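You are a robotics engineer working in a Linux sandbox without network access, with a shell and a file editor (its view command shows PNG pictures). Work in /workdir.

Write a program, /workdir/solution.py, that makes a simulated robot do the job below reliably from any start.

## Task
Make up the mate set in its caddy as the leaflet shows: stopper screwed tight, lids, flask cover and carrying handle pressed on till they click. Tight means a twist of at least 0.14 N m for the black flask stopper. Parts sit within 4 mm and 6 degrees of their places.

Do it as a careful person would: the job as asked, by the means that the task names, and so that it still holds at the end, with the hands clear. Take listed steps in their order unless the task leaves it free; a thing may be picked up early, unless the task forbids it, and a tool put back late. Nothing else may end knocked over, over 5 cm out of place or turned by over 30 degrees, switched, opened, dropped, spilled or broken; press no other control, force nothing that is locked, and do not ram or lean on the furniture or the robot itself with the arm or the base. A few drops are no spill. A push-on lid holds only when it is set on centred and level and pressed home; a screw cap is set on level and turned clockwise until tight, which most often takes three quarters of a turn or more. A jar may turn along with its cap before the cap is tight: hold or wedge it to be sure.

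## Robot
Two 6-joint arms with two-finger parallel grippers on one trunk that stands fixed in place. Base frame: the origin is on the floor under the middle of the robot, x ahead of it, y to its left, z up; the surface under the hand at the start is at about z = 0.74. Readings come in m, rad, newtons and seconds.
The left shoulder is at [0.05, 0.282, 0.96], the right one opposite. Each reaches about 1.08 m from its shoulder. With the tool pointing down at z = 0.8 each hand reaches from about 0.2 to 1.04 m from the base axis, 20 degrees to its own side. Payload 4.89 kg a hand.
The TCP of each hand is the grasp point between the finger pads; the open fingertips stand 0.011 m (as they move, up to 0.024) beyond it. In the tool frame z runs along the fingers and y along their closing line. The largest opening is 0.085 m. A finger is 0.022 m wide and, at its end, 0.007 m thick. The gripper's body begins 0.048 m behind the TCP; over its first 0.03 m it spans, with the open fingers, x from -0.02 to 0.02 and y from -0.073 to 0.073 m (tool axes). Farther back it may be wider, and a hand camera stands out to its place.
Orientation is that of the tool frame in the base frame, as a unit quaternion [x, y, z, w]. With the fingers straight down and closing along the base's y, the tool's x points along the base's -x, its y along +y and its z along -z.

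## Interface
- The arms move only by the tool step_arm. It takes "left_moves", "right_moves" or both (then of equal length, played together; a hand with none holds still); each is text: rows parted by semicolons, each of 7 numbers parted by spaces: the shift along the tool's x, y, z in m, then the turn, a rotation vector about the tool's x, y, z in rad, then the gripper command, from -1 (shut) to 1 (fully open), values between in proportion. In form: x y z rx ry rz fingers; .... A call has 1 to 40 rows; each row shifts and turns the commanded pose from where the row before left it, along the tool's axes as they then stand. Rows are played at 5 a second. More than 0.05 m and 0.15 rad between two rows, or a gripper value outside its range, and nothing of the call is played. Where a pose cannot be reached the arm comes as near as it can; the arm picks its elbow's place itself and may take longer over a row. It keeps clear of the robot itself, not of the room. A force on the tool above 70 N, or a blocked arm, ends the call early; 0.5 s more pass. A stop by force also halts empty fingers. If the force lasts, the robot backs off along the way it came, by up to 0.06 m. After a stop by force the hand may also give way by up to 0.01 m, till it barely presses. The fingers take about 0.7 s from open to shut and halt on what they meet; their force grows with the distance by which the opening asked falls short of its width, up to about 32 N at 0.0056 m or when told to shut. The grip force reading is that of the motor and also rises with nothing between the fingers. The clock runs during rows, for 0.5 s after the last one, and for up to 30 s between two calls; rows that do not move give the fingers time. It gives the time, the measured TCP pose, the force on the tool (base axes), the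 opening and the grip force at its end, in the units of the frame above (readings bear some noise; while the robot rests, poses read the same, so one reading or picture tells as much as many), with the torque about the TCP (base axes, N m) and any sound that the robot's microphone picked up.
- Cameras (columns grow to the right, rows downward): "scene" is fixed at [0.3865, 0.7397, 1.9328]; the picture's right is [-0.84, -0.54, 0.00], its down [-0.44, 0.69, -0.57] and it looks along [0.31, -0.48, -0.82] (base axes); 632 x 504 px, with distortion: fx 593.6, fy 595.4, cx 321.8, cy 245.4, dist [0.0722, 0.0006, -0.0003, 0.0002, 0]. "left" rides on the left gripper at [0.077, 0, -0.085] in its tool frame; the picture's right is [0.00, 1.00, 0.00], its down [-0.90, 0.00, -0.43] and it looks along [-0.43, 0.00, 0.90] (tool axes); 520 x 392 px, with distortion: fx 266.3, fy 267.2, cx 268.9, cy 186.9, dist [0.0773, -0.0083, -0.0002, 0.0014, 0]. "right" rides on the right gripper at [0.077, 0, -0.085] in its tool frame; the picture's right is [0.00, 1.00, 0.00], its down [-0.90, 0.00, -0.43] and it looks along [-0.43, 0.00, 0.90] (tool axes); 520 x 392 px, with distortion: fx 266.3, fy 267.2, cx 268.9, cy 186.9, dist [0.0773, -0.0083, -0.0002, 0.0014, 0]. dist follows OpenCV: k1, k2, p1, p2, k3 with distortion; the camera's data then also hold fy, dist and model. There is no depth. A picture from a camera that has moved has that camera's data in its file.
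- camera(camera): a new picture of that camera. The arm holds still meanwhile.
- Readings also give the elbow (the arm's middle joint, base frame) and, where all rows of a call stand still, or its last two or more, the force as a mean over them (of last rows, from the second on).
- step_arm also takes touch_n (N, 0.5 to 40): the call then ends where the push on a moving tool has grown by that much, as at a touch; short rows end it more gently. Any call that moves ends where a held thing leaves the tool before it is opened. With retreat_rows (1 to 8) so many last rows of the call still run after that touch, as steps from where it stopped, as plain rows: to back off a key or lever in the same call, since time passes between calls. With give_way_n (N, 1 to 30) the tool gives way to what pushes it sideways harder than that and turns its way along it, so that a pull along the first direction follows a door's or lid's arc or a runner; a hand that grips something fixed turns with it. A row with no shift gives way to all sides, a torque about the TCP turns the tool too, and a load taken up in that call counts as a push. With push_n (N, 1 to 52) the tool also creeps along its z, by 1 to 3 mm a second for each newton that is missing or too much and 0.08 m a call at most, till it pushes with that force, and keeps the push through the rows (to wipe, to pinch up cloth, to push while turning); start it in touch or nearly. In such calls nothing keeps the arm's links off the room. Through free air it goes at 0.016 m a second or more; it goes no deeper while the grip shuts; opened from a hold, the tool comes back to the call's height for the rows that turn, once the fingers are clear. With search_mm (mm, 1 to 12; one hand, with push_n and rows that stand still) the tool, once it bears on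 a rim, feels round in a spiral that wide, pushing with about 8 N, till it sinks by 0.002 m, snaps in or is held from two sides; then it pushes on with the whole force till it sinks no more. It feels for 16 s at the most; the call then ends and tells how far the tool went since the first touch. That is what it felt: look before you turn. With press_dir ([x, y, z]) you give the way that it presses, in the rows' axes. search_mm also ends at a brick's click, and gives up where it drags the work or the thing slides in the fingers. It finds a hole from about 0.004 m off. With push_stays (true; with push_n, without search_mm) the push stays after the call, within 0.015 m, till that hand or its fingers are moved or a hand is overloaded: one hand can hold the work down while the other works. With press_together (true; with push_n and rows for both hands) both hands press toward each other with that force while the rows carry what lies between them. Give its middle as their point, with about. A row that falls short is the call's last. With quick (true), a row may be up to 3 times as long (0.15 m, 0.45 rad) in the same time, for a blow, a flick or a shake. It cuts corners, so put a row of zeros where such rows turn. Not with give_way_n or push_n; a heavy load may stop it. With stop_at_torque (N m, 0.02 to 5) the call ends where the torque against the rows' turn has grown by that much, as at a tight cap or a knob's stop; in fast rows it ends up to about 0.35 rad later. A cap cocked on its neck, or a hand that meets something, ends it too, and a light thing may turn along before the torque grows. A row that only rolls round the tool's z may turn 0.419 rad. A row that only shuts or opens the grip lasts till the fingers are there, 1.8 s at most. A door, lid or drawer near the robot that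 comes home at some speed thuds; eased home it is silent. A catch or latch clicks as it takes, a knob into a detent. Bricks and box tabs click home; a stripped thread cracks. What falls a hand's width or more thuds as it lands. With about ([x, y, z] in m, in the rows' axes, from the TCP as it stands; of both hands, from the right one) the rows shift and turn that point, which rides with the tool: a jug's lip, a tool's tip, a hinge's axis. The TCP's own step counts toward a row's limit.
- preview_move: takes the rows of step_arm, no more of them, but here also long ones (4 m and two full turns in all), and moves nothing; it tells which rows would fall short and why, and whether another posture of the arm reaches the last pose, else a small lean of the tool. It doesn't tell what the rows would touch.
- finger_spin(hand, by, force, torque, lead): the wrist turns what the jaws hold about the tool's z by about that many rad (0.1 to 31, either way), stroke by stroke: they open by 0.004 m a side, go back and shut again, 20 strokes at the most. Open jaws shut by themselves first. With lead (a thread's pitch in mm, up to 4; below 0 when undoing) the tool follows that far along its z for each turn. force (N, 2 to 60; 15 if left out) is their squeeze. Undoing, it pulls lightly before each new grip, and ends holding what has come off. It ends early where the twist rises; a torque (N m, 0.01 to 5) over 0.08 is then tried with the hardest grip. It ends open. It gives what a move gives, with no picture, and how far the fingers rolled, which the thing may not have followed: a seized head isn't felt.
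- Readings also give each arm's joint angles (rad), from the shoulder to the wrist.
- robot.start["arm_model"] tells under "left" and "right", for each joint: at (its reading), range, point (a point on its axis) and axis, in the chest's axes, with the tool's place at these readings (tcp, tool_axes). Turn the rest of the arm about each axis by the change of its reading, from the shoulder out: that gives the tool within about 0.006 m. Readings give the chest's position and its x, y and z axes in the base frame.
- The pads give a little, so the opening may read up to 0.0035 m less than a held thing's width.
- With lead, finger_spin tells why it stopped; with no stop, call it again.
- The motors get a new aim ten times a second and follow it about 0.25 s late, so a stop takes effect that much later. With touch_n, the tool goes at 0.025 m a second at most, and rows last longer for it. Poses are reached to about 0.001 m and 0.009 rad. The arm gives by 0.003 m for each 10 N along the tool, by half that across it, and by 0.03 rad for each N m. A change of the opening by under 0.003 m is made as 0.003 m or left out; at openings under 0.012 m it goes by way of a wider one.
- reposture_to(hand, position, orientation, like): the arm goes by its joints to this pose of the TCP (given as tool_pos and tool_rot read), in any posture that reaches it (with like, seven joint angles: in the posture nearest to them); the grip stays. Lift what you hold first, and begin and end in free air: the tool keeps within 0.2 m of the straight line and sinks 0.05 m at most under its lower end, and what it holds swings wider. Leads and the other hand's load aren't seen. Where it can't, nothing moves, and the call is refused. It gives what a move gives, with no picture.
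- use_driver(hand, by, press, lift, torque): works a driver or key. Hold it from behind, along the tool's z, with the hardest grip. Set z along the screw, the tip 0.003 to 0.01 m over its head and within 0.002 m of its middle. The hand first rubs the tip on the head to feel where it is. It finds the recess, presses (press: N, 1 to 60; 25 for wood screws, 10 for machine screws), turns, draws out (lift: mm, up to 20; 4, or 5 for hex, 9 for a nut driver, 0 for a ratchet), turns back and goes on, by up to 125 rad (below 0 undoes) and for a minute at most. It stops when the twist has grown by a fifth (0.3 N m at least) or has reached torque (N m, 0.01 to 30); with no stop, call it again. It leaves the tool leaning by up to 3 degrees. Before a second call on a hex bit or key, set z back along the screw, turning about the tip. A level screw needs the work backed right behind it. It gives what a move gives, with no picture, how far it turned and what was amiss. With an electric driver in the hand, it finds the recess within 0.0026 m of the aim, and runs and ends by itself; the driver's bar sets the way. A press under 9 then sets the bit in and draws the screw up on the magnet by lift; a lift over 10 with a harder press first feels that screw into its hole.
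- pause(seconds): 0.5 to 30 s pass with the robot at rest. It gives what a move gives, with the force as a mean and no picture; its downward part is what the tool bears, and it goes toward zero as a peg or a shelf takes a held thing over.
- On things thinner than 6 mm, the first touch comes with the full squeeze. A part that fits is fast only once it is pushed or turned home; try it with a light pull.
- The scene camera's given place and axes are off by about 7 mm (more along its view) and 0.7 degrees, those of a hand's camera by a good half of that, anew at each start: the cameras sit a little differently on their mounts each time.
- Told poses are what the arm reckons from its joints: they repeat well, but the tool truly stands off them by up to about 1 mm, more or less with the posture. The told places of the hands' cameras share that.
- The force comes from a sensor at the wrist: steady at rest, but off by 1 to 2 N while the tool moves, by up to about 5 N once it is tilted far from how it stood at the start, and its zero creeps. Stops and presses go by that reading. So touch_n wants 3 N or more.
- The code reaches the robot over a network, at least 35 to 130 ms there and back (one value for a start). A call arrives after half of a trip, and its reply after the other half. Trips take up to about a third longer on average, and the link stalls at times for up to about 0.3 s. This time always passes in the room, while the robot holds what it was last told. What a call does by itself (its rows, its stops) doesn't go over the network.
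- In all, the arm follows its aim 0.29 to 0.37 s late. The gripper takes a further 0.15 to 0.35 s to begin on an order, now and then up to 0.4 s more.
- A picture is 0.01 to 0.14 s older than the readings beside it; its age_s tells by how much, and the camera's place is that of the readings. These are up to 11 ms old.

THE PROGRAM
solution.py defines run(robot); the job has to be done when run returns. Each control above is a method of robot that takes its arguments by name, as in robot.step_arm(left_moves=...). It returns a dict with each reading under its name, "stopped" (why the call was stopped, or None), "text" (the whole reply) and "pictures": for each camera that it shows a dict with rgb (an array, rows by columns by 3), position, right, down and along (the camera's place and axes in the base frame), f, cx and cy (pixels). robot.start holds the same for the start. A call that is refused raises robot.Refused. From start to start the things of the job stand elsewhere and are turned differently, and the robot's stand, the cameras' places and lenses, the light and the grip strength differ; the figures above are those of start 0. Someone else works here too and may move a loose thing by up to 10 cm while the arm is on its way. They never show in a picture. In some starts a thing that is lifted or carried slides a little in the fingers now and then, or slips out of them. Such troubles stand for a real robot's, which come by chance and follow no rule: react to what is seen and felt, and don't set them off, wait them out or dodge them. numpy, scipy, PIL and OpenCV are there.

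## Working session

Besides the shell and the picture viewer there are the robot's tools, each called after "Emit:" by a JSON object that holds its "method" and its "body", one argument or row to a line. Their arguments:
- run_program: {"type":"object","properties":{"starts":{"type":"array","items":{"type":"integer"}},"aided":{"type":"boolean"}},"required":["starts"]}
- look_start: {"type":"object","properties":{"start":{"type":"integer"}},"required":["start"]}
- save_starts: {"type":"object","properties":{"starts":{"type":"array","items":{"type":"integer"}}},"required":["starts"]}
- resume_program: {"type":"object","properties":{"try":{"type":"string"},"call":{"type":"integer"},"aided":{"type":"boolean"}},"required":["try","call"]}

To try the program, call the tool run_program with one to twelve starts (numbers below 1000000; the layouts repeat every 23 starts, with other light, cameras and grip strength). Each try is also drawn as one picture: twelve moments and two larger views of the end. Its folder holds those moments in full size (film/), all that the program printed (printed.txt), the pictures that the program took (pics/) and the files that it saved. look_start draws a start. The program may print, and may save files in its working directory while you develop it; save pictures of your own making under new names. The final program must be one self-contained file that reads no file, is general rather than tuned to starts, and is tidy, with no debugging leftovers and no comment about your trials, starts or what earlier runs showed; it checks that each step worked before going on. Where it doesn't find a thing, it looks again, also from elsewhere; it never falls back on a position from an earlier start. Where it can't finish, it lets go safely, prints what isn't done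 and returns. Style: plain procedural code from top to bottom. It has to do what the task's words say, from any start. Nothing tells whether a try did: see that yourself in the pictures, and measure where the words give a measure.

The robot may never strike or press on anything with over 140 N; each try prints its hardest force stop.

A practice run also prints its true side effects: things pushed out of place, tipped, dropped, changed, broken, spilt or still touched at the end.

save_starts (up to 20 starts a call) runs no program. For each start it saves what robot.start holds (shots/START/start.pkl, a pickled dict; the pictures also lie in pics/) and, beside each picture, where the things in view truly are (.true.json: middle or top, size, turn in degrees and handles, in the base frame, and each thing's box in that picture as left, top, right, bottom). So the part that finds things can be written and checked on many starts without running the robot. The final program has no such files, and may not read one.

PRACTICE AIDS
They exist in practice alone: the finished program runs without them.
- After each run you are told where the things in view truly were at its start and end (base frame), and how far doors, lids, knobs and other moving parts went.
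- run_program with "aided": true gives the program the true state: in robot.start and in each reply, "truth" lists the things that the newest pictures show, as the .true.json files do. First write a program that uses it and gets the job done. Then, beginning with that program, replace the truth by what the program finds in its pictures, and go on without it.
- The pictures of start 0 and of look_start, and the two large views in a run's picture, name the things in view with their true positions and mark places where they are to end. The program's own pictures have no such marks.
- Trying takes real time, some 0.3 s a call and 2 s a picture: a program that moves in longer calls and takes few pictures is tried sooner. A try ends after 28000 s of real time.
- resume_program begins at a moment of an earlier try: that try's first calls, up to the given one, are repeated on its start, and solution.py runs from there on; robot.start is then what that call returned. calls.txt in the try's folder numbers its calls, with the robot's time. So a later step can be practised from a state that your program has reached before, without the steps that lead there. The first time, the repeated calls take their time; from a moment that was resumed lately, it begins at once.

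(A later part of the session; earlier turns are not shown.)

```bash
cd /workdir/dev; cat p4_arm.py p5_see.py
```

```text
# ---------------------------------------------------------------- the arms: what they reach and what they would touch

UPPER_ARM, FOREARM, SIDESTEP, WRIST, HAND = 0.425, 0.392, 0.134, 0.1, 0.242
LOWEST = np.array([-2.9, -1.6, 0.22, -1.1, 0.45, -2.92])
HIGHEST = np.array([2.9, 1.9, 2.7, 4.7, 2.7, 2.92])
WIDEST = 0.085
CAMERA = pose([0.077, 0, -0.085]) @ turn(-Y * 0.445) @ turn(Z * np.pi / 2)
HANDS = ('left', 'right')

arms = {}       # hand: its pose, opening, forces, camera mount and what it holds
world = {}      # name: pose of every thing that is known to rest somewhere


def other(hand):
    return HANDS[hand == 'left']


def dot(a, b):
    return (a * b).sum(-1)


def facing(at, yaw, lean=0.0):
    """The tool pose with the fingers down, leaning the way that the camera looks."""
    return pose(at) @ turn(Z * yaw) @ turn(Y * (np.pi - lean))


def arm_plane(bearing):
    ahead = np.stack([np.cos(bearing), np.sin(bearing), np.zeros_like(bearing)], -1)
    return ahead, np.cross(Z, ahead)


def joints(hand, poses):
    """The joint angles for a stack of tool poses."""
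    side, along = arms[hand]['side'], poses[..., :3, 2]
    wrist = poses[..., :3, 3] - along * HAND - arms[hand]['base']
    out = np.maximum(np.hypot(wrist[..., 0], wrist[..., 1]), SIDESTEP)
    bearing = np.arctan2(wrist[..., 1], wrist[..., 0]) + side * np.arcsin(SIDESTEP / out)
    ahead, left = arm_plane(bearing)
    link = np.cross(along, left)
    link /= np.linalg.norm(link, axis=-1, keepdims=True) + 1e-12
    u, v = dot(wrist - link * WRIST, ahead), (wrist - link * WRIST)[..., 2]
    elbow = np.arccos(np.clip((u * u + v * v - UPPER_ARM ** 2 - FOREARM ** 2) / (2 * UPPER_ARM * FOREARM), -1, 1))
    shoulder = np.arctan2(u, v) - np.arctan2(FOREARM * np.sin(elbow), UPPER_ARM + FOREARM * np.cos(elbow))
    pitch = shoulder + elbow + np.arctan2(link[..., 2], dot(link, ahead))
    yaw = np.arccos(np.clip(-side * dot(along, left), -1, 1))
    roll = -side * np.arctan2(dot(poses[..., :3, 1], link), -dot(poses[..., :3, 0], link))
    return np.stack([-side * bearing, shoulder, elbow, pitch, yaw, roll], -1)


def reaches(hand, poses):
    q = joints(hand, poses)
    return ((q > LOWEST) & (q < HIGHEST)).all(-1)


def skeleton(hand, q):
    """For a stack of joint angles: the corners of the arm from the shoulder to the wrist, and the tool poses."""
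    side, base = arms[hand]['side'], arms[hand]['base']
    ahead, left = arm_plane(-side * q[:, 0])
    shoulder, elbow, pitch, yaw, roll = (q[:, k, None] for k in range(1, 6))
    inward = -side * left * SIDESTEP
    bend = base + UPPER_ARM * (np.sin(shoulder) * ahead + np.cos(shoulder) * Z)
    end = bend + FOREARM * (np.sin(shoulder + elbow) * ahead + np.cos(shoulder + elbow) * Z)
    link = np.cos(pitch - shoulder - elbow) * ahead + np.sin(pitch - shoulder - elbow) * Z
    wrist = end + inward + link * WRIST
    along = np.sin(yaw) * np.cross(left, link) - side * np.cos(yaw) * left
    x = -np.cos(roll) * link + side * np.sin(roll) * np.cross(along, link)
    poses = np.tile(np.eye(4), (len(q), 1, 1))
    poses[:, :3] = np.stack([x, np.cross(along, x), along, wrist + along * HAND], -1)
    corners = [base + inward, bend + inward, bend, end, end + inward - link * 0.03, wrist, wrist - along * 0.03,
               wrist + along * 0.09]
    return np.stack(corners, 1), poses


def fingertip(width):
    """How far the fingertips stand beyond the TCP."""
    return np.sqrt(0.0575 ** 2 - (width / 2 - 0.0057) ** 2) - 0.033


def gripper_balls(width):
    """Balls (x, y, z, radius) that cover the gripper and its camera."""
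    tip, half = fingertip(width) / MM, width / 2 / MM
    finger = [(x, half + 3.5, tip - z, 3.5) for x in (-7.5, -2.5, 2.5, 7.5) for z in (3.5, 9, 15)]
    finger += [(x, half + y, tip, 0) for x in (-11, 11) for y in (0, 7)]
    finger += [(x, half + 7, tip - z, 7) for x in (-6, 6) for z in (16, 24, 32, 40)]
    for x in (-9, 9):
        finger += [(x, half + y, tip - 49, 12) for y in (9, 20)]
        finger += [(x, 13 + (half - 5.5) * k, -77 + (tip + 33) * k, 11) for k in (0.3, 0.65)]
        finger += [(x, 62 + (half - 37) * k, -88 + (tip + 37) * k, 14) for k in (0, 0.35, 0.7)]
    finger += [(x, 24, -84, 21) for x in (-12, 12)]
    body = [(0, 0, -z, 43) for z in (106, 125, 145)] + [(83, 0, -97, 26), (52, 0, -118, 20), (-46, 0, -128, 28)]
    return np.vstack([finger, np.array(finger) * [1, -1, 1, 1], body]) * MM


def arm_balls(hand, poses, width, load):
    """Middles (pose, ball, 3) and radii of the balls that cover an arm, its gripper and the points of its load."""
    corners = skeleton(hand, joints(hand, poses))[0]
    links = [corners[:, k, None] + (corners[:, k + 1] - corners[:, k])[:, None] * np.linspace(0, 1, count)[:, None]
             for k, count in enumerate((8, 3, 10, 4, 4, 1, 4))]
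    balls = gripper_balls(width)
    if load is not None:
        balls = np.vstack([balls, np.c_[load, np.zeros(len(load))]])
    middles = np.concatenate(links + [balls[:, :3] @ poses[:, :3, :3].transpose(0, 2, 1) + poses[:, None, :3, 3]], 1)
    return middles, np.r_[np.full(11, 0.07), np.full(23, 0.055), balls[:, 3]]


def load_of(hand):
    """Points on what the hand holds, in the tool's axes."""
    arm = arms[hand]
    return apply(arm['hold'], MODELS[arm['held']]['hull'][::3]) if arm['held'] else None


def gap_to_things(middles, radii, things):
    """The least distance, up to 0.04 m, of each set of balls from the things (name: pose)."""
    points, sizes = middles.reshape(-1, 3), np.tile(radii, len(middles))
    gaps = np.full(len(points), 0.04)
    for name, T in things.items():
        m = MODELS[name]
        low, high = apply(T, m['hull']).min(0) - 0.04, apply(T, m['hull']).max(0) + 0.04
        near = np.flatnonzero((points[:, 2] - sizes < high[2]) & (points[:, 1] + sizes > low[1]))
        near = near[((points[near] + sizes[near, None] > low) & (points[near] - sizes[near, None] < high)).all(1)]
        if len(near):
            gaps[near] = np.minimum(gaps[near], distance(m, apply(inverse(T), points[near])) - sizes[near])
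    return gaps.reshape(len(middles), -1).min(1)


def clearance(hand, poses, width, load=None, things=None):
    """The least distance of the arm from the things, or from the room and the other arm; -1 where it cannot reach."""
    gaps = np.full(len(poses), -1.0)
    within = np.flatnonzero(reaches(hand, poses))
    if len(within):
        middles, radii = arm_balls(hand, poses[within], width, load)
        gaps[within] = gap_to_things(middles, radii, world if things is None else things)
        partner = other(hand)
        theirs, sizes = arm_balls(partner, arms[partner]['at'][None], arms[partner]['width'], load_of(partner))
        for middle, size in zip(theirs[0], sizes):
            if things is None and size > 0.006 and np.abs(middles[..., 1] - middle[1]).min() < 0.2:
                apart = (np.linalg.norm(middles - middle, axis=2) - radii - size).min(1)
                gaps[within] = np.minimum(gaps[within], apart - 0.01)
    return gaps


# ---------------------------------------------------------------- moving

def note_readings(reply, hands):
    for hand in hands:
        arm = arms[hand]
        arm['told'] = pose(reply[hand + '_tool_pos'], Rotation.from_quat(reply[hand + '_tool_rot']).as_matrix())
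        arm['at'] = pose(arm['offset']) @ arm['told']
        arm['width'] = min(reply[hand + '_gripper_width'], WIDEST)
        arm['force'], arm['moment'] = np.array(reply[hand + '_force']), np.array(reply[hand + '_moment'])
    return reply


def play(robot, hand, steps, **options):
    """Plays steps (shift and turn in the tool's axes) with the fingers as they were last told.

    Where the arm followed, its pose is reckoned from the steps, so that the noise of the readings does not add up.
    """
    arm = arms[hand]
    for first in range(0, len(steps), 40):
        rows, aim = steps[first:first + 40], functools.reduce(np.matmul, map(nudge, steps[first:first + 40]), arm['at'])
        text = '; '.join(' '.join('%.6f' % v for v in [*row, arm['grip']]) for row in rows)
        reply = note_readings(robot.step_arm(**{hand + '_moves': text}, **options), [hand])
        if reply['stopped']:
            break
        if 'push_n' not in options and (np.abs(difference(aim, arm['at'])) < [0.002] * 3 + [0.02] * 3).all():
            arm['at'] = aim
    return reply


def steps_along(poses):
    return [difference(A, B) for A, B in zip(poses, poses[1:])]


def straight(A, B, step=0.04):
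    """Poses on the straight way from A to B."""
    six = difference(A, B)
    count = int(max(np.linalg.norm(six[:3]) / step, np.linalg.norm(six[3:]) / 0.12)) + 1
    return np.array([A @ nudge(six * k) for k in np.linspace(0, 1, count + 1)])


def sweep(hand, A, B, step):
    """Poses on the way from A to B on which every joint turns evenly."""
    first, last = joints(hand, np.array([A, B]))
    for count in range(1, 200):
        poses = skeleton(hand, np.linspace(first, last, count + 1))[1]
        shifts = np.linalg.norm(np.diff(poses[:, :3, 3], axis=0), axis=1)
        turns = np.arccos(np.clip(((poses[1:, :3, :3] * poses[:-1, :3, :3]).sum((1, 2)) - 1) / 2, -1, 1))
        if shifts.max() < step and turns.max() < step * 3:
            break
    return poses


def raised(hand, T, height):
    """The pose straight above T, drawn in towards the shoulder where the arm is too short for that."""
    T = pose(Z * max(height - T[2, 3], 0)) @ T
    inward = unit((arms[hand]['base'] - T[:3, 3]) * [1, 1, 0])
    while joints(hand, T)[2] < LOWEST[2]:
        T = pose(inward * 0.01) @ T
    return T


def route(hand, goal, margin=0.02):
    """The corners of the lowest free way to the goal: up, across and down."""
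    start, width, load = arms[hand]['at'], arms[hand]['width'], load_of(hand)
    ends = np.minimum(clearance(hand, np.array([start, goal]), width, load) - 0.002, margin)
    for needed in (margin, 0.006):
        for height in np.arange(min(start[2, 3], goal[2, 3]), 1.3, 0.03):
            up, down = raised(hand, start, height), raised(hand, goal, height)
            legs = (straight(start, up, 0.01), sweep(hand, up, down, 0.02), straight(down, goal, 0.01))
            if all(clearance(hand, legs[k], width, load).min() >= least
                   for k, least in ((1, needed), (0, min(ends[0], needed)), (2, min(ends[1], needed)))):
                return start, up, down, goal
    raise Trouble('no free way for the %s hand' % hand)


def travel(robot, hand, goal):
    """Goes to the goal round everything that is known."""
    start, up, down, goal = route(hand, goal)
    step = 0.035 if arms[hand]['held'] else 0.047
    way = np.concatenate([straight(start, up, step), sweep(hand, up, down, step), straight(down, goal, step), [goal]])
    reply = play(robot, hand, steps_along(way))
    if reply['stopped'] or np.linalg.norm(arms[hand]['at'][:3, 3] - goal[:3, 3]) > 0.01:
        raise Trouble('the %s hand did not arrive: %s' % (hand, reply['stopped']))


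def glide(robot, hand, goal, step=0.03, **options):
    """Goes straight to the goal; tells why it stopped short, if it did."""
    return play(robot, hand, steps_along(straight(arms[hand]['at'], goal, step)), **options)['stopped']


def set_fingers(robot, hand, width):
    arms[hand]['grip'] = float(np.clip(2 * width / WIDEST - 1, -1, 1))
    play(robot, hand, [np.zeros(6)] * 2)


# ---------------------------------------------------------------- pictures

def make_view(hand, picture):
    """A picture with everything that is needed to draw the models into it."""
    u, _, v = np.linalg.svd(np.column_stack([picture['right'], picture['down'], picture['along']]))
    view = dict(hand=hand, focus=np.array([picture['f'], picture['fy']]), middle=np.array([picture['cx'], picture['cy']]),
                bend=picture['dist'], image=cv2.GaussianBlur(picture['rgb'].astype(np.float32), (0, 0), 0.6))
    view = taken_from(view, pose(picture['position'], u @ v) @ inverse(CAMERA))
    view['glare'] = view['image'][..., 0] > 244
    view['image'] *= 160 / table_colour(view)
    return view


def taken_from(view, tool):
    """The view with its hand, fingers and load at that tool pose."""
    arm = arms[view['hand']]
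    balls = gripper_balls(arm['width'])
    balls = balls[balls[:, 3] < 0.015]
    return dict(view, tool=tool, width=arm['width'], balls=np.c_[apply(tool, balls[:, :3]), balls[:, 3]],
                loads={a['held']: (tool if a is arm else a['at']) @ a['hold'] for a in arms.values() if a['held']})


def table_colour(view):
    """The colour in which the table top shows; it is the white balance of the picture."""
    points = table_grid(0.012)
    points = points[(points[:, 0] < 1.02) & (np.abs(points[:, 1] - 0.08) < 0.42)] + Z * world['table'][2, 3]
    samples = value_at(view['image'], pixels(view, apply(inverse(camera_of(view)), points[in_sight(view, points, {})])))
    samples = samples[(np.abs(samples / (samples[:, 1:2] + 1) - [1, 1, 0.95]) < 0.11).all(1) & (samples[:, 1] > 60)]
    if len(samples) > 40:
        arms[view['hand']]['white'] = np.median(samples, axis=0)
    return arms[view['hand']]['white']


def table_grid(step):
    return np.stack(np.meshgrid(np.arange(0.61, 1.17, step), np.arange(-0.62, 0.8, step), 0), -1).reshape(-1, 3)


def camera_of(view):
    return view['tool'] @ arms[view['hand']]['camera']


def pixels(view, points):
    """Where points, given in the camera's axes, lie in the picture."""
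    depth = np.maximum(points[..., 2], 0.01)
    x, y = points[..., 0] / depth, points[..., 1] / depth
    r = np.minimum(x * x + y * y, 3)
    k1, k2, p1, p2 = view['bend'][:4]
    gain = 1 + r * (k1 + k2 * r) + 2 * (p1 * y + p2 * x)
    return np.stack([x * gain + p2 * r, y * gain + p1 * r], -1) * view['focus'] + view['middle']


def in_frame(view, spots):
    height, width = view['image'].shape[:2]
    return (spots[..., 0] > 4) & (spots[..., 1] > 4) & (spots[..., 0] < width - 5) & (spots[..., 1] < height - 20)


def in_sight(view, points, things):
    """Which points of the room the view shows, with the fingers and the things (name: pose) in the way."""
    camera = camera_of(view)
    eye, local = camera[:3, 3], apply(inverse(camera), points)
    seen = in_frame(view, pixels(view, local)) & (local[:, 2] > 0.03)
    which = np.flatnonzero(seen)
    if not len(which):
        return seen
    far = np.linalg.norm(points[which] - eye, axis=1, keepdims=True)
    rays = (points[which] - eye) / far

    def passes(middles, radii):
        ahead = rays @ (middles - eye).T
        along = np.minimum(np.maximum(ahead, 0), far)
        return along * (along - 2 * ahead) < radii ** 2 - dot(middles - eye, middles - eye)

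    free = ~passes(view['balls'][:, :3], view['balls'][:, 3] + 0.0015).any(1)
    solid = [(MODELS[name], T) for name, T in things.items() if 'kind' in MODELS[name]]
    close = passes(np.array([apply(T, m['centre']) for m, T in solid]).reshape(-1, 3), np.array([m['reach'] for m, _ in solid]))
    for k in np.flatnonzero(close.any(0)):
        near, back = np.flatnonzero(free & close[:, k]), inverse(solid[k][1])
        free[near] = ~hidden(solid[k][0], apply(back, points[which[near]]), apply(back, eye), -0.0003)
    seen[which] = free
    return seen


def edge_marks(view, m, T, things):
    """The visible edge points of a model: where they are in the room and the picture, and the edges' normals there."""
    camera = camera_of(view)
    points, ways, real = outline(m, apply(inverse(T), camera[:3, 3]))
    if things is not None:
        real &= in_sight(view, apply(T, points), things)
    points, ways = points[real], ways[real]
    local = apply(inverse(camera) @ T, points)
    spots = pixels(view, local)
    ahead = pixels(view, apply(inverse(camera) @ T, points + ways * 1e-4)) - spots
    length = np.linalg.norm(ahead, axis=1)
    keep = length * local[:, 2] / view['focus'][0] > 0.25e-4
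    return apply(T, points[keep]), spots[keep], ahead[keep, ::-1] * [1, -1] / length[keep, None]


def nearest_edges(view, spots, normals, span):
    """How far along its normal each spot lies from an edge of the picture, and how clear that edge is (0 to 1)."""
    if not len(spots):
        return np.zeros(0), np.zeros(0)
    ticks = np.arange(-span - 1, span + 1.01, 0.5)
    across = spots[:, None] + normals[:, None] * ticks[:, None]
    profile = 0
    for shift in (-1.5, 0, 1.5):
        grid = (across + normals[:, None, ::-1] * [-shift, shift]).astype(np.float32)
        profile = profile + cv2.remap(view['image'], grid, None, cv2.INTER_LINEAR, borderMode=cv2.BORDER_REPLICATE) / 3
    slope = np.linalg.norm(profile[:, 2:] - profile[:, :-2], axis=2)
    before, here, after = slope[:, :-2], slope[:, 1:-1], slope[:, 2:]
    merit = ((here >= after) & (here > before)) * np.sqrt(here) * np.exp(-0.5 * (ticks[2:-2] / span) ** 2)
    best = np.arange(len(spots)), merit.argmax(1)
    a, b, c = before[best], here[best], after[best]
    offsets = ticks[2:-2][best[1]] + np.clip(0.25 * (a - c) / np.minimum(a - 2 * b + c, -1e-6), -0.25, 0.25)
    return offsets, (merit[best] > 0) * b * b / (b * b + 100)


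def pads_model(width):
    """The edges of the finger pads, which stand at known places in every picture of a hand."""
    tip, half, edges = fingertip(width) / MM, width / 2 / MM, []
    for s in BOTH:
        edges += [line([x, s * (half + y), tip - 35], [x, s * (half + y), tip - 6], 3)
                  for x, y in ((11.2, 1.5), (11.2, 6.6), (-10.5, -0.1))]
        edges.append(line([11.2, s * (half + 2.3), tip - 38.5], [11.2, s * (half + 6), tip - 38.5], 1))
        edges.append(line([-5, s * half, tip - 1.4], [5, s * half, tip - 1.4], 2))
    return model(edges=edges)


def fit(views, priors, spans=(6, 3, 2), mounts=()):
    """Moves things till their edges meet those of the pictures, and returns their poses.

    priors gives for each name a pose, the axes in which it may be off, and by how much (three shifts, three turns).
    The camera mounts of the hands in mounts are corrected along with them.
    """
    names = list(priors) + list(mounts)
    frames = {name: pose(apply(T, MODELS[name]['centre']), axes[:3, :3]) for name, (T, axes, _) in priors.items()}
    stiffness = np.concatenate([priors[name][2] for name in priors] + [MOUNT_PLAY] * len(mounts)) ** -2.0
    state = np.concatenate([np.zeros(6)] * len(priors) + [difference(CAMERA, arms[hand]['camera']) for hand in mounts]).reshape(-1, 6)

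    def poses():
        return {name: F @ nudge(state[k]) @ inverse(F) @ priors[name][0] for k, (name, F) in enumerate(frames.items())}

    for span in spans:
        rows, misses, weights, now = [], [], [], poses()
        for view in views:
            camera, calibrating = camera_of(view), view['hand'] in mounts
            marks = {name: edge_marks(view, MODELS[name], T, {**world, **view['loads'], **now}) for name, T in now.items()}
            if calibrating:
                marks['pads'] = edge_marks(view, pads_model(view['width']), view['tool'], None)
            for name, (points, spots, normals) in marks.items():
                offsets, clear = nearest_edges(view, spots, normals, span)
                local = apply(inverse(camera), points)
                pull = np.c_[normals, -dot(normals, local[:, :2]) / local[:, 2]] * view['focus'][0] / local[:, 2:]
                row = np.zeros((len(points), len(names), 6))
                if name in frames:
                    own = pull @ camera[:3, :3].T @ frames[name][:3, :3]
                    row[:, names.index(name)] = np.c_[own, np.cross(apply(inverse(frames[name]), points) - state[names.index(name), :3], own)]
                if calibrating:
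                    row[:, names.index(view['hand'])] = -np.c_[pull, np.cross(local, pull)]
                rows.append(row.reshape(len(points), 6 * len(names)))
                misses.append(offsets)
                weights.append(clear)
        rows, misses, weights = np.vstack(rows), np.concatenate(misses), np.concatenate(weights)
        step = np.zeros(state.size)
        for width in (1, 0.6, 0.4, 0.3, 0.3):
            weighted = rows.T * weights / (1 + ((misses - rows @ step) / (span * width)) ** 2) ** 2
            step = np.linalg.solve(weighted @ rows + np.diag(stiffness), weighted @ misses - stiffness * state.ravel())
        state += step.reshape(-1, 6)
        for hand in mounts:
            arms[hand]['camera'] = CAMERA @ nudge(state[names.index(hand)])
    return poses()


PALETTE = [   # as in COLOURS: log brightness, log red / green and log blue / green against the table, and their play
    (-0.05, 0.0, 0.0, 0.25, 0.022, 0.025), (-0.05, 0.22, -0.29, 0.25, 0.05, 0.055), (-0.8, 0.44, -0.33, 0.38, 0.08, 0.14),
    (-0.85, -0.2, 0.29, 0.3, 0.1, 0.1), (-0.6, -0.26, -0.52, 0.4, 0.1, 0.17), (-0.5, 0.95, -0.08, 0.5, 0.2, 0.14),
    (-0.3, 0.29, -1.15, 0.2, 0.06, 0.35), (0.33, 0.05, 0.02, 0.15, 0.04, 0.04), (-1.0, 0.08, 0.0, 0.38, 0.05, 0.05),
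    (-0.25, 0.14, -0.12, 0.3, 0.06, 0.09), (-1.4, 0.3, -0.12, 0.3, 0.09, 0.07)]
MOUNT_PLAY = np.array([0.005, 0.005, 0.005, 0.012, 0.012, 0.012])
FLAT = np.array([0.02, 0.02, 0.0003, 0.001, 0.001, 0.2])
FREE = np.array([0.01, 0.01, 0.01, 0.3, 0.3, 0.3])


def value_at(chart, spots):
    spots = np.rint(spots).astype(int)
    return chart[np.clip(spots[..., 1], 0, chart.shape[0] - 1), np.clip(spots[..., 0], 0, chart.shape[1] - 1)]


def shades(view):
    """For each pixel, how well it suits each of the colours (0 to 1)."""
    if 'shades' not in view:
        r, g, b = np.moveaxis(np.log((view['image'] + 1) / 160), 2, 0)
        warmth = np.where(view['glare'], np.maximum(r - g, 0.8 * (g - b)), r - g)
        features = np.log(view['image'].mean(2) / 160 + 0.01), warmth, b - g
        odds = []
        for shade in PALETTE:
            off = sum(((value - mean) / play) ** 2 for value, mean, play in zip(features, shade[:3], shade[3:]))
            odds.append((1 + off / 4) ** -4 / float(np.sqrt(np.prod(shade[3:]))))
        share = dict(zip(COLOURS, odds / (sum(odds) + 0.002)))
        share['steel'], share['white'] = share['steel'] + share['white'], share['white'] + share['steel'] / 3
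        share['dark'], share['brown'] = share['dark'] + share['brown'] + share['black'], share['brown'] + share['dark']
        view['shades'] = np.dstack(list(share.values())).astype(np.float32)
        local = apply(inverse(camera_of(view)), view['balls'][:, :3])
        sizes = view['balls'][:, 3] / np.maximum(local[:, 2], 0.01) * view['focus'][0]
        fingers = np.zeros(r.shape, np.uint8)
        for spot, size in zip(np.rint(pixels(view, local)).astype(int).tolist(), sizes):
            cv2.circle(fingers, spot, int(size * 1.1 + 4), 1, -1)
        view['shades'][fingers > 0] = 0
    return view['shades']


def ridges(view, blur):
    """For eight directions of the normal, how clear an edge there is near each pixel."""
    if ('ridges', blur) not in view:
        gx, gy = (cv2.Sobel(view['image'], cv2.CV_32F, *d) / 8 for d in ((1, 0), (0, 1)))
        xx, xy, yy = (np.einsum('ijk,ijk->ij', a, b) for a, b in ((gx, gx), (gx, gy), (gy, gy)))
        clear, normal = (xx + yy) / (xx + yy + 100), np.arctan2(2 * xy, xx - yy)
        layers = [cv2.GaussianBlur(clear * np.exp(4.3 * (np.cos(normal - float(a)) - 1)), (0, 0), blur) for a in circle(8)]
        view['ridges', blur] = np.dstack(layers) * blur / 1.2
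    return view['ridges', blur]


def ridge_support(view, spots, normals, blur):
    layer = np.rint(np.arctan2(normals[:, 1], normals[:, 0]) * 8 / np.pi).astype(int) % 8
    chart = ridges(view, blur)
    x, y = (np.clip(np.rint(spots[..., k]).astype(int), 0, chart.shape[1 - k] - 1) for k in (0, 1))
    return np.minimum(chart[y, x, layer], 1)


def find_mount(hand, views):
    """Finds from the finger pads where the camera sits on the hand."""
    arms[hand]['camera'] = CAMERA
    ticks = np.arange(-14, 14.1, 1) * MM
    shifts = np.stack(np.meshgrid(ticks, ticks, ticks[::2]), -1).reshape(-1, 3)
    support = 0
    for view in views:
        points, _, normals = edge_marks(view, pads_model(view['width']), view['tool'], None)
        local = apply(inverse(camera_of(view)), points[::2])
        support = support + ridge_support(view, pixels(view, local - shifts[:, None]), normals[::2], 1.5).mean(1)
    arms[hand]['camera'] = CAMERA @ pose(shifts[support.argmax()])
    fit(views, {}, (3, 2, 2), [hand])
```

```bash
cd /workdir/dev; cat p6_find.py p7_track.py
```

```text
# ---------------------------------------------------------------- finding things

def skin_marks(view, m, T, things):
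    """The visible skin points of a model in the room, their colours, and how squarely the camera sees them."""
    points = apply(T, m['skin'])
    rays = camera_of(view)[:3, 3] - points
    square = dot(m['normals'] @ T[:3, :3].T, rays) / np.linalg.norm(rays, axis=1) - 0.15
    front = np.flatnonzero(square > 0)
    front = front[in_sight(view, points[front], things)]
    return points[front], m['colours'][front], square[front]


def suits(view, points, colours):
    chart, spots = shades(view), np.rint(pixels(view, apply(inverse(camera_of(view)), points))).astype(int)
    match = chart[np.clip(spots[..., 1], 0, chart.shape[0] - 1), np.clip(spots[..., 0], 0, chart.shape[1] - 1), colours]
    return np.where(colours == COLOURS.index('steel'), 0.45 + 0.4 * match, match)


def judge(views, name, T):
    """How well the pictures bear out a thing at that pose.

    Gives the number of its edge points in sight, the share of them that lie on an edge, the share of its skin that
    has the right colour, and the evidence of both together.
    """
    m, edges, matches, weights, ways = MODELS[name], [[]], [[]], [[]], [np.zeros((0, 2))]
    for view in views:
        things = {**world, **view['loads'], name: T}
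        points, spots, normals = edge_marks(view, m, T, things)
        camera = camera_of(view)
        blur = np.clip(0.25 / np.linalg.norm(apply(T, m['centre']) - camera[:3, 3]), 0.9, 1.6)
        offsets, clear = nearest_edges(view, spots, normals, 2 if blur < 1.2 else 3)
        edges.append(clear * np.exp(-0.5 * (offsets / blur) ** 2))
        ways.append(normals @ camera[:2, :2].T)
        points, colours, square = skin_marks(view, m, T, things)
        matches.append(suits(view, points, colours))
        weights.append(square)
    edges, matches, weights, ways = map(np.concatenate, (edges, matches, weights, ways))
    facing_each = (ways @ np.array([compass(a)[:2] for a in circle(12) / 2]).T) ** 4
    return dict(count=len(edges), edges=edges.sum() / (len(edges) + 1), colour=(matches @ weights + 1) / (weights.sum() + 2),
                weakest=((edges @ facing_each + 0.5) / (facing_each.sum(0) + 1)).min(),
                evidence=(edges - 0.35).sum() + 1.5 * (matches - 0.5) @ weights)


def ground(points):
    """The height of the table or of the board on it under each point."""
    heights = np.full(points.shape[:-1], world['table'][2, 3])
    for name in ('left board', 'right board'):
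        if name in world:
            local = apply(inverse(world[name]), points)
            heights[(np.abs(local[..., :2]) < MODELS[name]['halves'][0, :2]).all(-1)] = world[name][2, 3]
    return heights


def settle(m, R, point, places):
    """Poses of a model, turned by R, that rest on the ground with that point of the model over each of the places."""
    hull = (m['hull'] - point) @ R[:3, :3].T
    feet = hull[hull[:, 2] < hull[:, 2].min() + 0.012]
    feet = np.vstack([feet[::len(feet) // 40 + 1], feet[feet[:, 2].argmin()]])
    poses = np.tile(R, (len(places), 1, 1))
    poses[:, :3, 3] = places - R[:3, :3] @ point
    poses[:, 2, 3] += (ground(places[:, None] + feet) - places[:, None, 2] - feet[:, 2]).max(1)
    return poses


def attitudes(m):
    """The ways in which a thing of this kind may stand or lie."""
    def around(count, tilt, span=2 * np.pi):
        return [turn(Z * (a - np.pi) * span / 2 / np.pi) @ turn(tilt) for a in circle(count)]

    if m['kind'] == 'board':
        return around(18, Z * 0, np.pi / 2)
    if m['kind'] == 'leaflet':
        return around(12, Y * 0.52, np.pi / 3)
    if m['kind'] == 'caddy':
        return around(48, Z * 0)
    if m['kind'] == 'plate':
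        return around(8, Y * np.pi / 2, np.pi / 2) + around(12, Z * 0, np.pi)
    if m['kind'] == 'arch':
        return around(60, X * np.pi / 2)
    lying = around(int(np.clip(m['reach'] / 0.0025, 12, 36)), Y * np.pi / 2)
    if m['size'] < 0.01:
        return lying
    return [np.eye(4), turn(X * np.pi)] + around(5, Y * 0.33) + (around(8, Y * 1.05) if m['reach'] < 0.04 else []) + lying


def likely_places(name, views, count):
    """Places on the table at which several views show a patch of the thing's colour."""
    m, places = MODELS[name], table_grid(0.006)
    if m['kind'] == 'leaflet':
        return [np.array([1.16, y, ground(places[:1])[0] + 0.1]) for y in np.arange(-0.3, 0.45, 0.1)]
    places[:, 2] = ground(places) + min(m['size'], 0.025)
    votes, voters = np.zeros((2, len(places)))
    for view in views:
        camera = camera_of(view)
        size = m['size'] * view['focus'][0] / (camera[2, 3] - world['table'][2, 3])
        chart = shades(view)[..., COLOURS.index(m['colour'])]
        inner, outer = (cv2.blur(chart, (int(size * k) | 1,) * 2) for k in (1.4, 4))
        backdrop = cv2.blur(shades(view)[..., 0] + shades(view)[..., 1], (int(size * 4) | 1,) * 2)
        spots = pixels(view, apply(inverse(camera), places))
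        seen = in_frame(view, spots) & (value_at(shades(view)[..., 0], spots) > 0)
        votes += seen * value_at((inner - 0.8 * outer) * (0.25 + backdrop), spots)
        voters += seen
    votes /= voters + 1
    for known, T in world.items():
        if known != name and MODELS[known].get('kind') != 'board' and known != 'table':
            which = np.flatnonzero(votes > 0.02)
            votes[which[distance(MODELS[known], apply(inverse(T), places[which])) < 0.01]] = 0
    found = []
    while len(found) < count and votes.max() > 0.02:
        peak = place = places[votes.argmax()]
        for _ in range(4):
            weights = (np.linalg.norm(places - place, axis=1) < 0.8 * min(m['reach'], 0.15)) * (votes > 0.4 * votes.max())
            place = weights @ places / weights.sum()
        found.append(place)
        for spent in (peak, place):
            votes[np.linalg.norm(places - spent, axis=1) < max(0.04, 0.7 * m['reach'])] = 0
    return found


def best_views(views, point, count):
    """The views that show that point, the nearest first."""
    showing = [view for view in views if in_sight(view, point[None] + Z * 0.02, {})[0]]
    return sorted(showing, key=lambda view: np.linalg.norm(camera_of(view)[:3, 3] - point))[:count]


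def rough_poses(name, views, place):
    """Tries the thing in every attitude round a place; returns the best pose for each attitude, the best first."""
    m = MODELS[name]
    patch = m['skin'][m['colours'] == COLOURS.index(m['colour'])]
    anchor = patch.mean(0)
    span = np.clip(0.5 * np.linalg.norm(patch - anchor, axis=1).max(), 0.02, 0.06)
    ticks = np.linspace(-span, span, 2 * int(np.clip(span / 0.0039, 4, 9)) + 1)
    places = place + np.stack(np.meshgrid(ticks, ticks, 0), -1).reshape(-1, 3)
    trials = []
    for R in attitudes(m):
        poses = settle(m, R, anchor, places)
        if m['kind'] == 'board':
            poses[:, 2, 3] = world['table'][2, 3] + 0.011
        T, scores = poses[len(poses) // 2], np.zeros(len(poses))
        shifts = poses[:, None, :3, 3] - T[:3, 3]
        for view in views:
            points, _, normals = edge_marks(view, m, T, {name: T})
            skip = len(points) // 50 + 1
            spots = pixels(view, apply(inverse(camera_of(view)), points[::skip] + shifts))
            scores += (ridge_support(view, spots, normals[::skip], 2 if span < 0.05 else 3) - 0.25).sum(1) * skip
            points, colours, square = skin_marks(view, m, T, {name: T})
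            skip = len(points) // 40 + 1
            scores += (suits(view, points[::skip] + shifts, colours[::skip]) - 0.5) @ square[::skip] * skip
        trials.append((scores.max(), poses[scores.argmax()]))
    return [T for _, T in sorted(trials, key=lambda trial: -trial[0])]


def refine(name, views, T, spans=(5, 3, 2, 2)):
    """The pose near T that suits the views best."""
    play = FLAT if MODELS[name]['kind'] in ('board', 'caddy', 'leaflet') else FREE
    return fit(views, {name: (T, np.eye(4), play)}, spans)[name]


def convincing(verdict):
    return verdict['count'] > 12 and verdict['edges'] > 0.4 and verdict['colour'] > 0.45


def plausible(name, T):
    """Whether a thing could rest there: on something, and not deep in anything."""
    m = MODELS[name]
    points = apply(T, m['hull'])
    lowest = (points[:, 2] - ground(points)).min()
    if m['kind'] == 'board':
        return True
    gaps = [distance(MODELS[known], apply(inverse(U), points)) for known, U in world.items()
            if known not in (name, 'table', 'beyond')]
    return (lowest > -0.006 and min([lowest] + [gap.min() for gap in gaps]) < 0.006
            and not any((gap < -0.002).mean() > 0.4 or (m['size'] > 0.01 and np.median(gap) < 0.001) for gap in gaps))


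def search(name, views, guesses=()):
    """Looks for a thing in the views, first at the guesses and then everywhere. Notes its pose if it is found."""
    m, found = MODELS[name], []

    def consider(poses, near, spans):
        for T in poses:
            T = refine(name, near, T, spans)
            verdict = judge(near, name, T)
            if convincing(verdict) and plausible(name, T):
                found.append((verdict['evidence'] / len(near), verdict['weakest'], T))
        return any(weakest > 0.6 for _, weakest, _ in found)

    for guess in guesses:
        near = best_views(views, apply(guess, m['centre']), 4)
        if near:
            consider([guess], near, (5, 3, 2, 2))
    for place in [] if found else likely_places(name, views, 5):
        near = best_views(views, place, 4)
        if near and consider(rough_poses(name, near, place)[:4], near, (9, 6, 3, 2) if m['reach'] > 0.1 else (5, 3, 2, 2)):
            break
    if found:
        world[name] = max(found, key=lambda entry: entry[0])[2]
    return bool(found)


# ---------------------------------------------------------------- keeping track of the room

SURVEY = [(0.72, 0.33, 0, 0, 0.085), (0.84, 0.33, 0, 0.2, 0.085), (0.80, 0.42, 1.4, 0, 0.06),     # x, y, yaw, lean, opening
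          (0.78, 0.30, -1.57, 0, 0.03), (0.72, 0.05, -1.3, 0.1, 0.085), (0.78, 0.20, 2.4, 0, 0.085)]
RACKS = {'divider 1': ('left board', 10, -75), 'divider 2': ('left board', 55, -75), 'divider 3': ('left board', 100, -75),
         'straw': ('left board', 110, 20), 'brush': ('left board', 110, 80), 'handle': ('right board', 0, -100)}
FIXTURES = ('left board', 'right board', 'leaflet')
LOOSE = ('caddy', 'handle', *DIVIDERS, 'straw', 'brush', 'flask', 'mate', 'green tin', 'red tin', 'green lid', 'red lid',
         'stopper', *POURERS, 'cover')
RESTING = np.array([0.006, 0.006, 0.0005, 0.02, 0.02, 0.05])
STANDING = np.array([0.006, 0.006, 0.0003, 0.002, 0.002, 0.05])
GRIPPED = np.array([0.004, 0.0002, 0.002, 0.003, 0.06, 0.003])

packed = {}     # name: what it is packed on, and its place there


def look(robot, hand):
    """Takes a picture with a hand's camera, whose place also tells the tool's pose more finely than the readings."""
    arm = arms[hand]
    view = arm['view'] = make_view(hand, robot.camera(camera=hand)['pictures'][hand])
    arm['offset'] = 0.7 * arm['offset'] + 0.3 * (view['tool'][:3, 3] - arm['told'][:3, 3])
    arm['at'] = view['tool']
    return view


def park(robot, hand):
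    goal = facing([0.5, 0.5 * arms[hand]['side'], 1.1], 0)
    if np.linalg.norm(arms[hand]['at'][:3, 3] - goal[:3, 3]) > 0.02:
        travel(robot, hand, goal)


def survey(robot):
    """Pictures of the whole table from both hands."""
    views = []
    for hand in HANDS:
        park(robot, other(hand))
        for x, y, yaw, lean, width in SURVEY:
            arms[hand]['grip'] = 2 * width / WIDEST - 1
            travel(robot, hand, facing([x, 0.06 + y * arms[hand]['side'], 1.09], yaw * arms[hand]['side'], lean))
            views.append(look(robot, hand))
    return views


def calibrate(views):
    """Corrects the camera mounts and the poses of all things together."""
    poses = {name: levelled(name, T) if name in LOOSE else T for name, T in world.items() if name in LOOSE + FIXTURES[:2]}
    priors = {name: (T, STILL, play_of(name, T)) for name, T in poses.items()}
    world.update(fit(views, priors, (5, 3, 2, 2), HANDS))


def play_of(name, T):
    """How far a thing that rests at that pose may be off."""
    return STANDING if angle(T[:3, 2], Z) < 0.001 or name in packed else RESTING


def levelled(name, T):
    """The pose, made exact if the thing is packed or seems to stand upright on level ground."""
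    m = MODELS[name]
    if name in packed:
        seat = world[packed[name][0]] @ packed[name][1]
        return pose(np.r_[T[:2, 3], seat[2, 3]], seat[:3, :3]) if m['kind'] == 'round' else seat
    under = ground(apply(T, m['hull'][m['hull'][:, 2] < 0.006]))
    if angle(T[:3, 2], Z) > 0.14 or np.ptp(under) > 0 or abs(T[2, 3] - under[0]) > 0.003:
        return T
    T = pose(apply(T, m['centre'])) @ swing(T[:3, 2], Z) @ pose(-T[:3, :3] @ m['centre'], T[:3, :3])
    return pose(Z * (under[0] - T[2, 3])) @ T


def rack_pose(name):
    board, x, y = RACKS[name]
    return world[board] @ pose([x * MM, y * MM, 0])


def learn_room(robot):
    """The first survey: finds the cameras' mounts and everything on the table."""
    world['table'] = world['unseen'] = pose(Z * 0.74)
    for hand in HANDS:
        glide(robot, hand, raised(hand, arms[hand]['at'], 1.09))
    views = survey(robot)
    del world['unseen']
    for hand in HANDS:
        find_mount(hand, [view for view in views if view['hand'] == hand][1:4])
    for name in FIXTURES + LOOSE:
        search(name, views, [rack_pose(name)] if name in RACKS and RACKS[name][0] in world else [])
        if name in LOOSE and name in world:
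            world[name] = levelled(name, world[name])
        if name == 'right board' and name in world:
            world['beyond'] = world[name]
        if name == 'caddy':
            calibrate(views)
    calibrate(views)
    dev_report(views)  # DEV


def move_in_mind(name, T):
    """Notes a new pose of a thing, and with the caddy that of everything in it."""
    change = T @ inverse(world[name])
    for moved in [name] + (list(packed) if name == 'caddy' else []):
        world[moved] = change @ world[moved]


def refit(name, views, T, axes, play):
    """The pose near T that the views show, and the verdict on it. A far pose must be clearly better than a near one."""
    found = []
    for spans in ((3, 2, 2), (12, 8, 5, 3, 2)):
        U = fit(views, {name: (T, axes, play)}, spans)[name]
        found.append((U, judge(views, name, U)))
    near, far = (verdict['weakest'] + verdict['edges'] for _, verdict in found)
    dev_verdict('far' if far > near + 0.15 else 'near', name, T, *found[int(far > near + 0.15)], axes)  # DEV
    return found[int(far > near + 0.15)]


def confirm(name, views):
    """Corrects a thing's pose from close views; tells whether it is still there."""
    T = levelled(name, world[name])
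    T, verdict = refit(name, views, T, STILL, play_of(name, T))
    if convincing(verdict):
        move_in_mind(name, T)
    return convincing(verdict)


def confirm_load(hand, view):
    """Corrects the pose of the held thing in the fingers; tells whether it is still there."""
    arm = arms[hand]
    T, verdict = refit(arm['held'], [view], view['tool'] @ arm['hold'], view['tool'], GRIPPED)
    if convincing(verdict):
        arm['hold'], view['loads'][arm['held']] = inverse(view['tool']) @ T, T
    return convincing(verdict)
```

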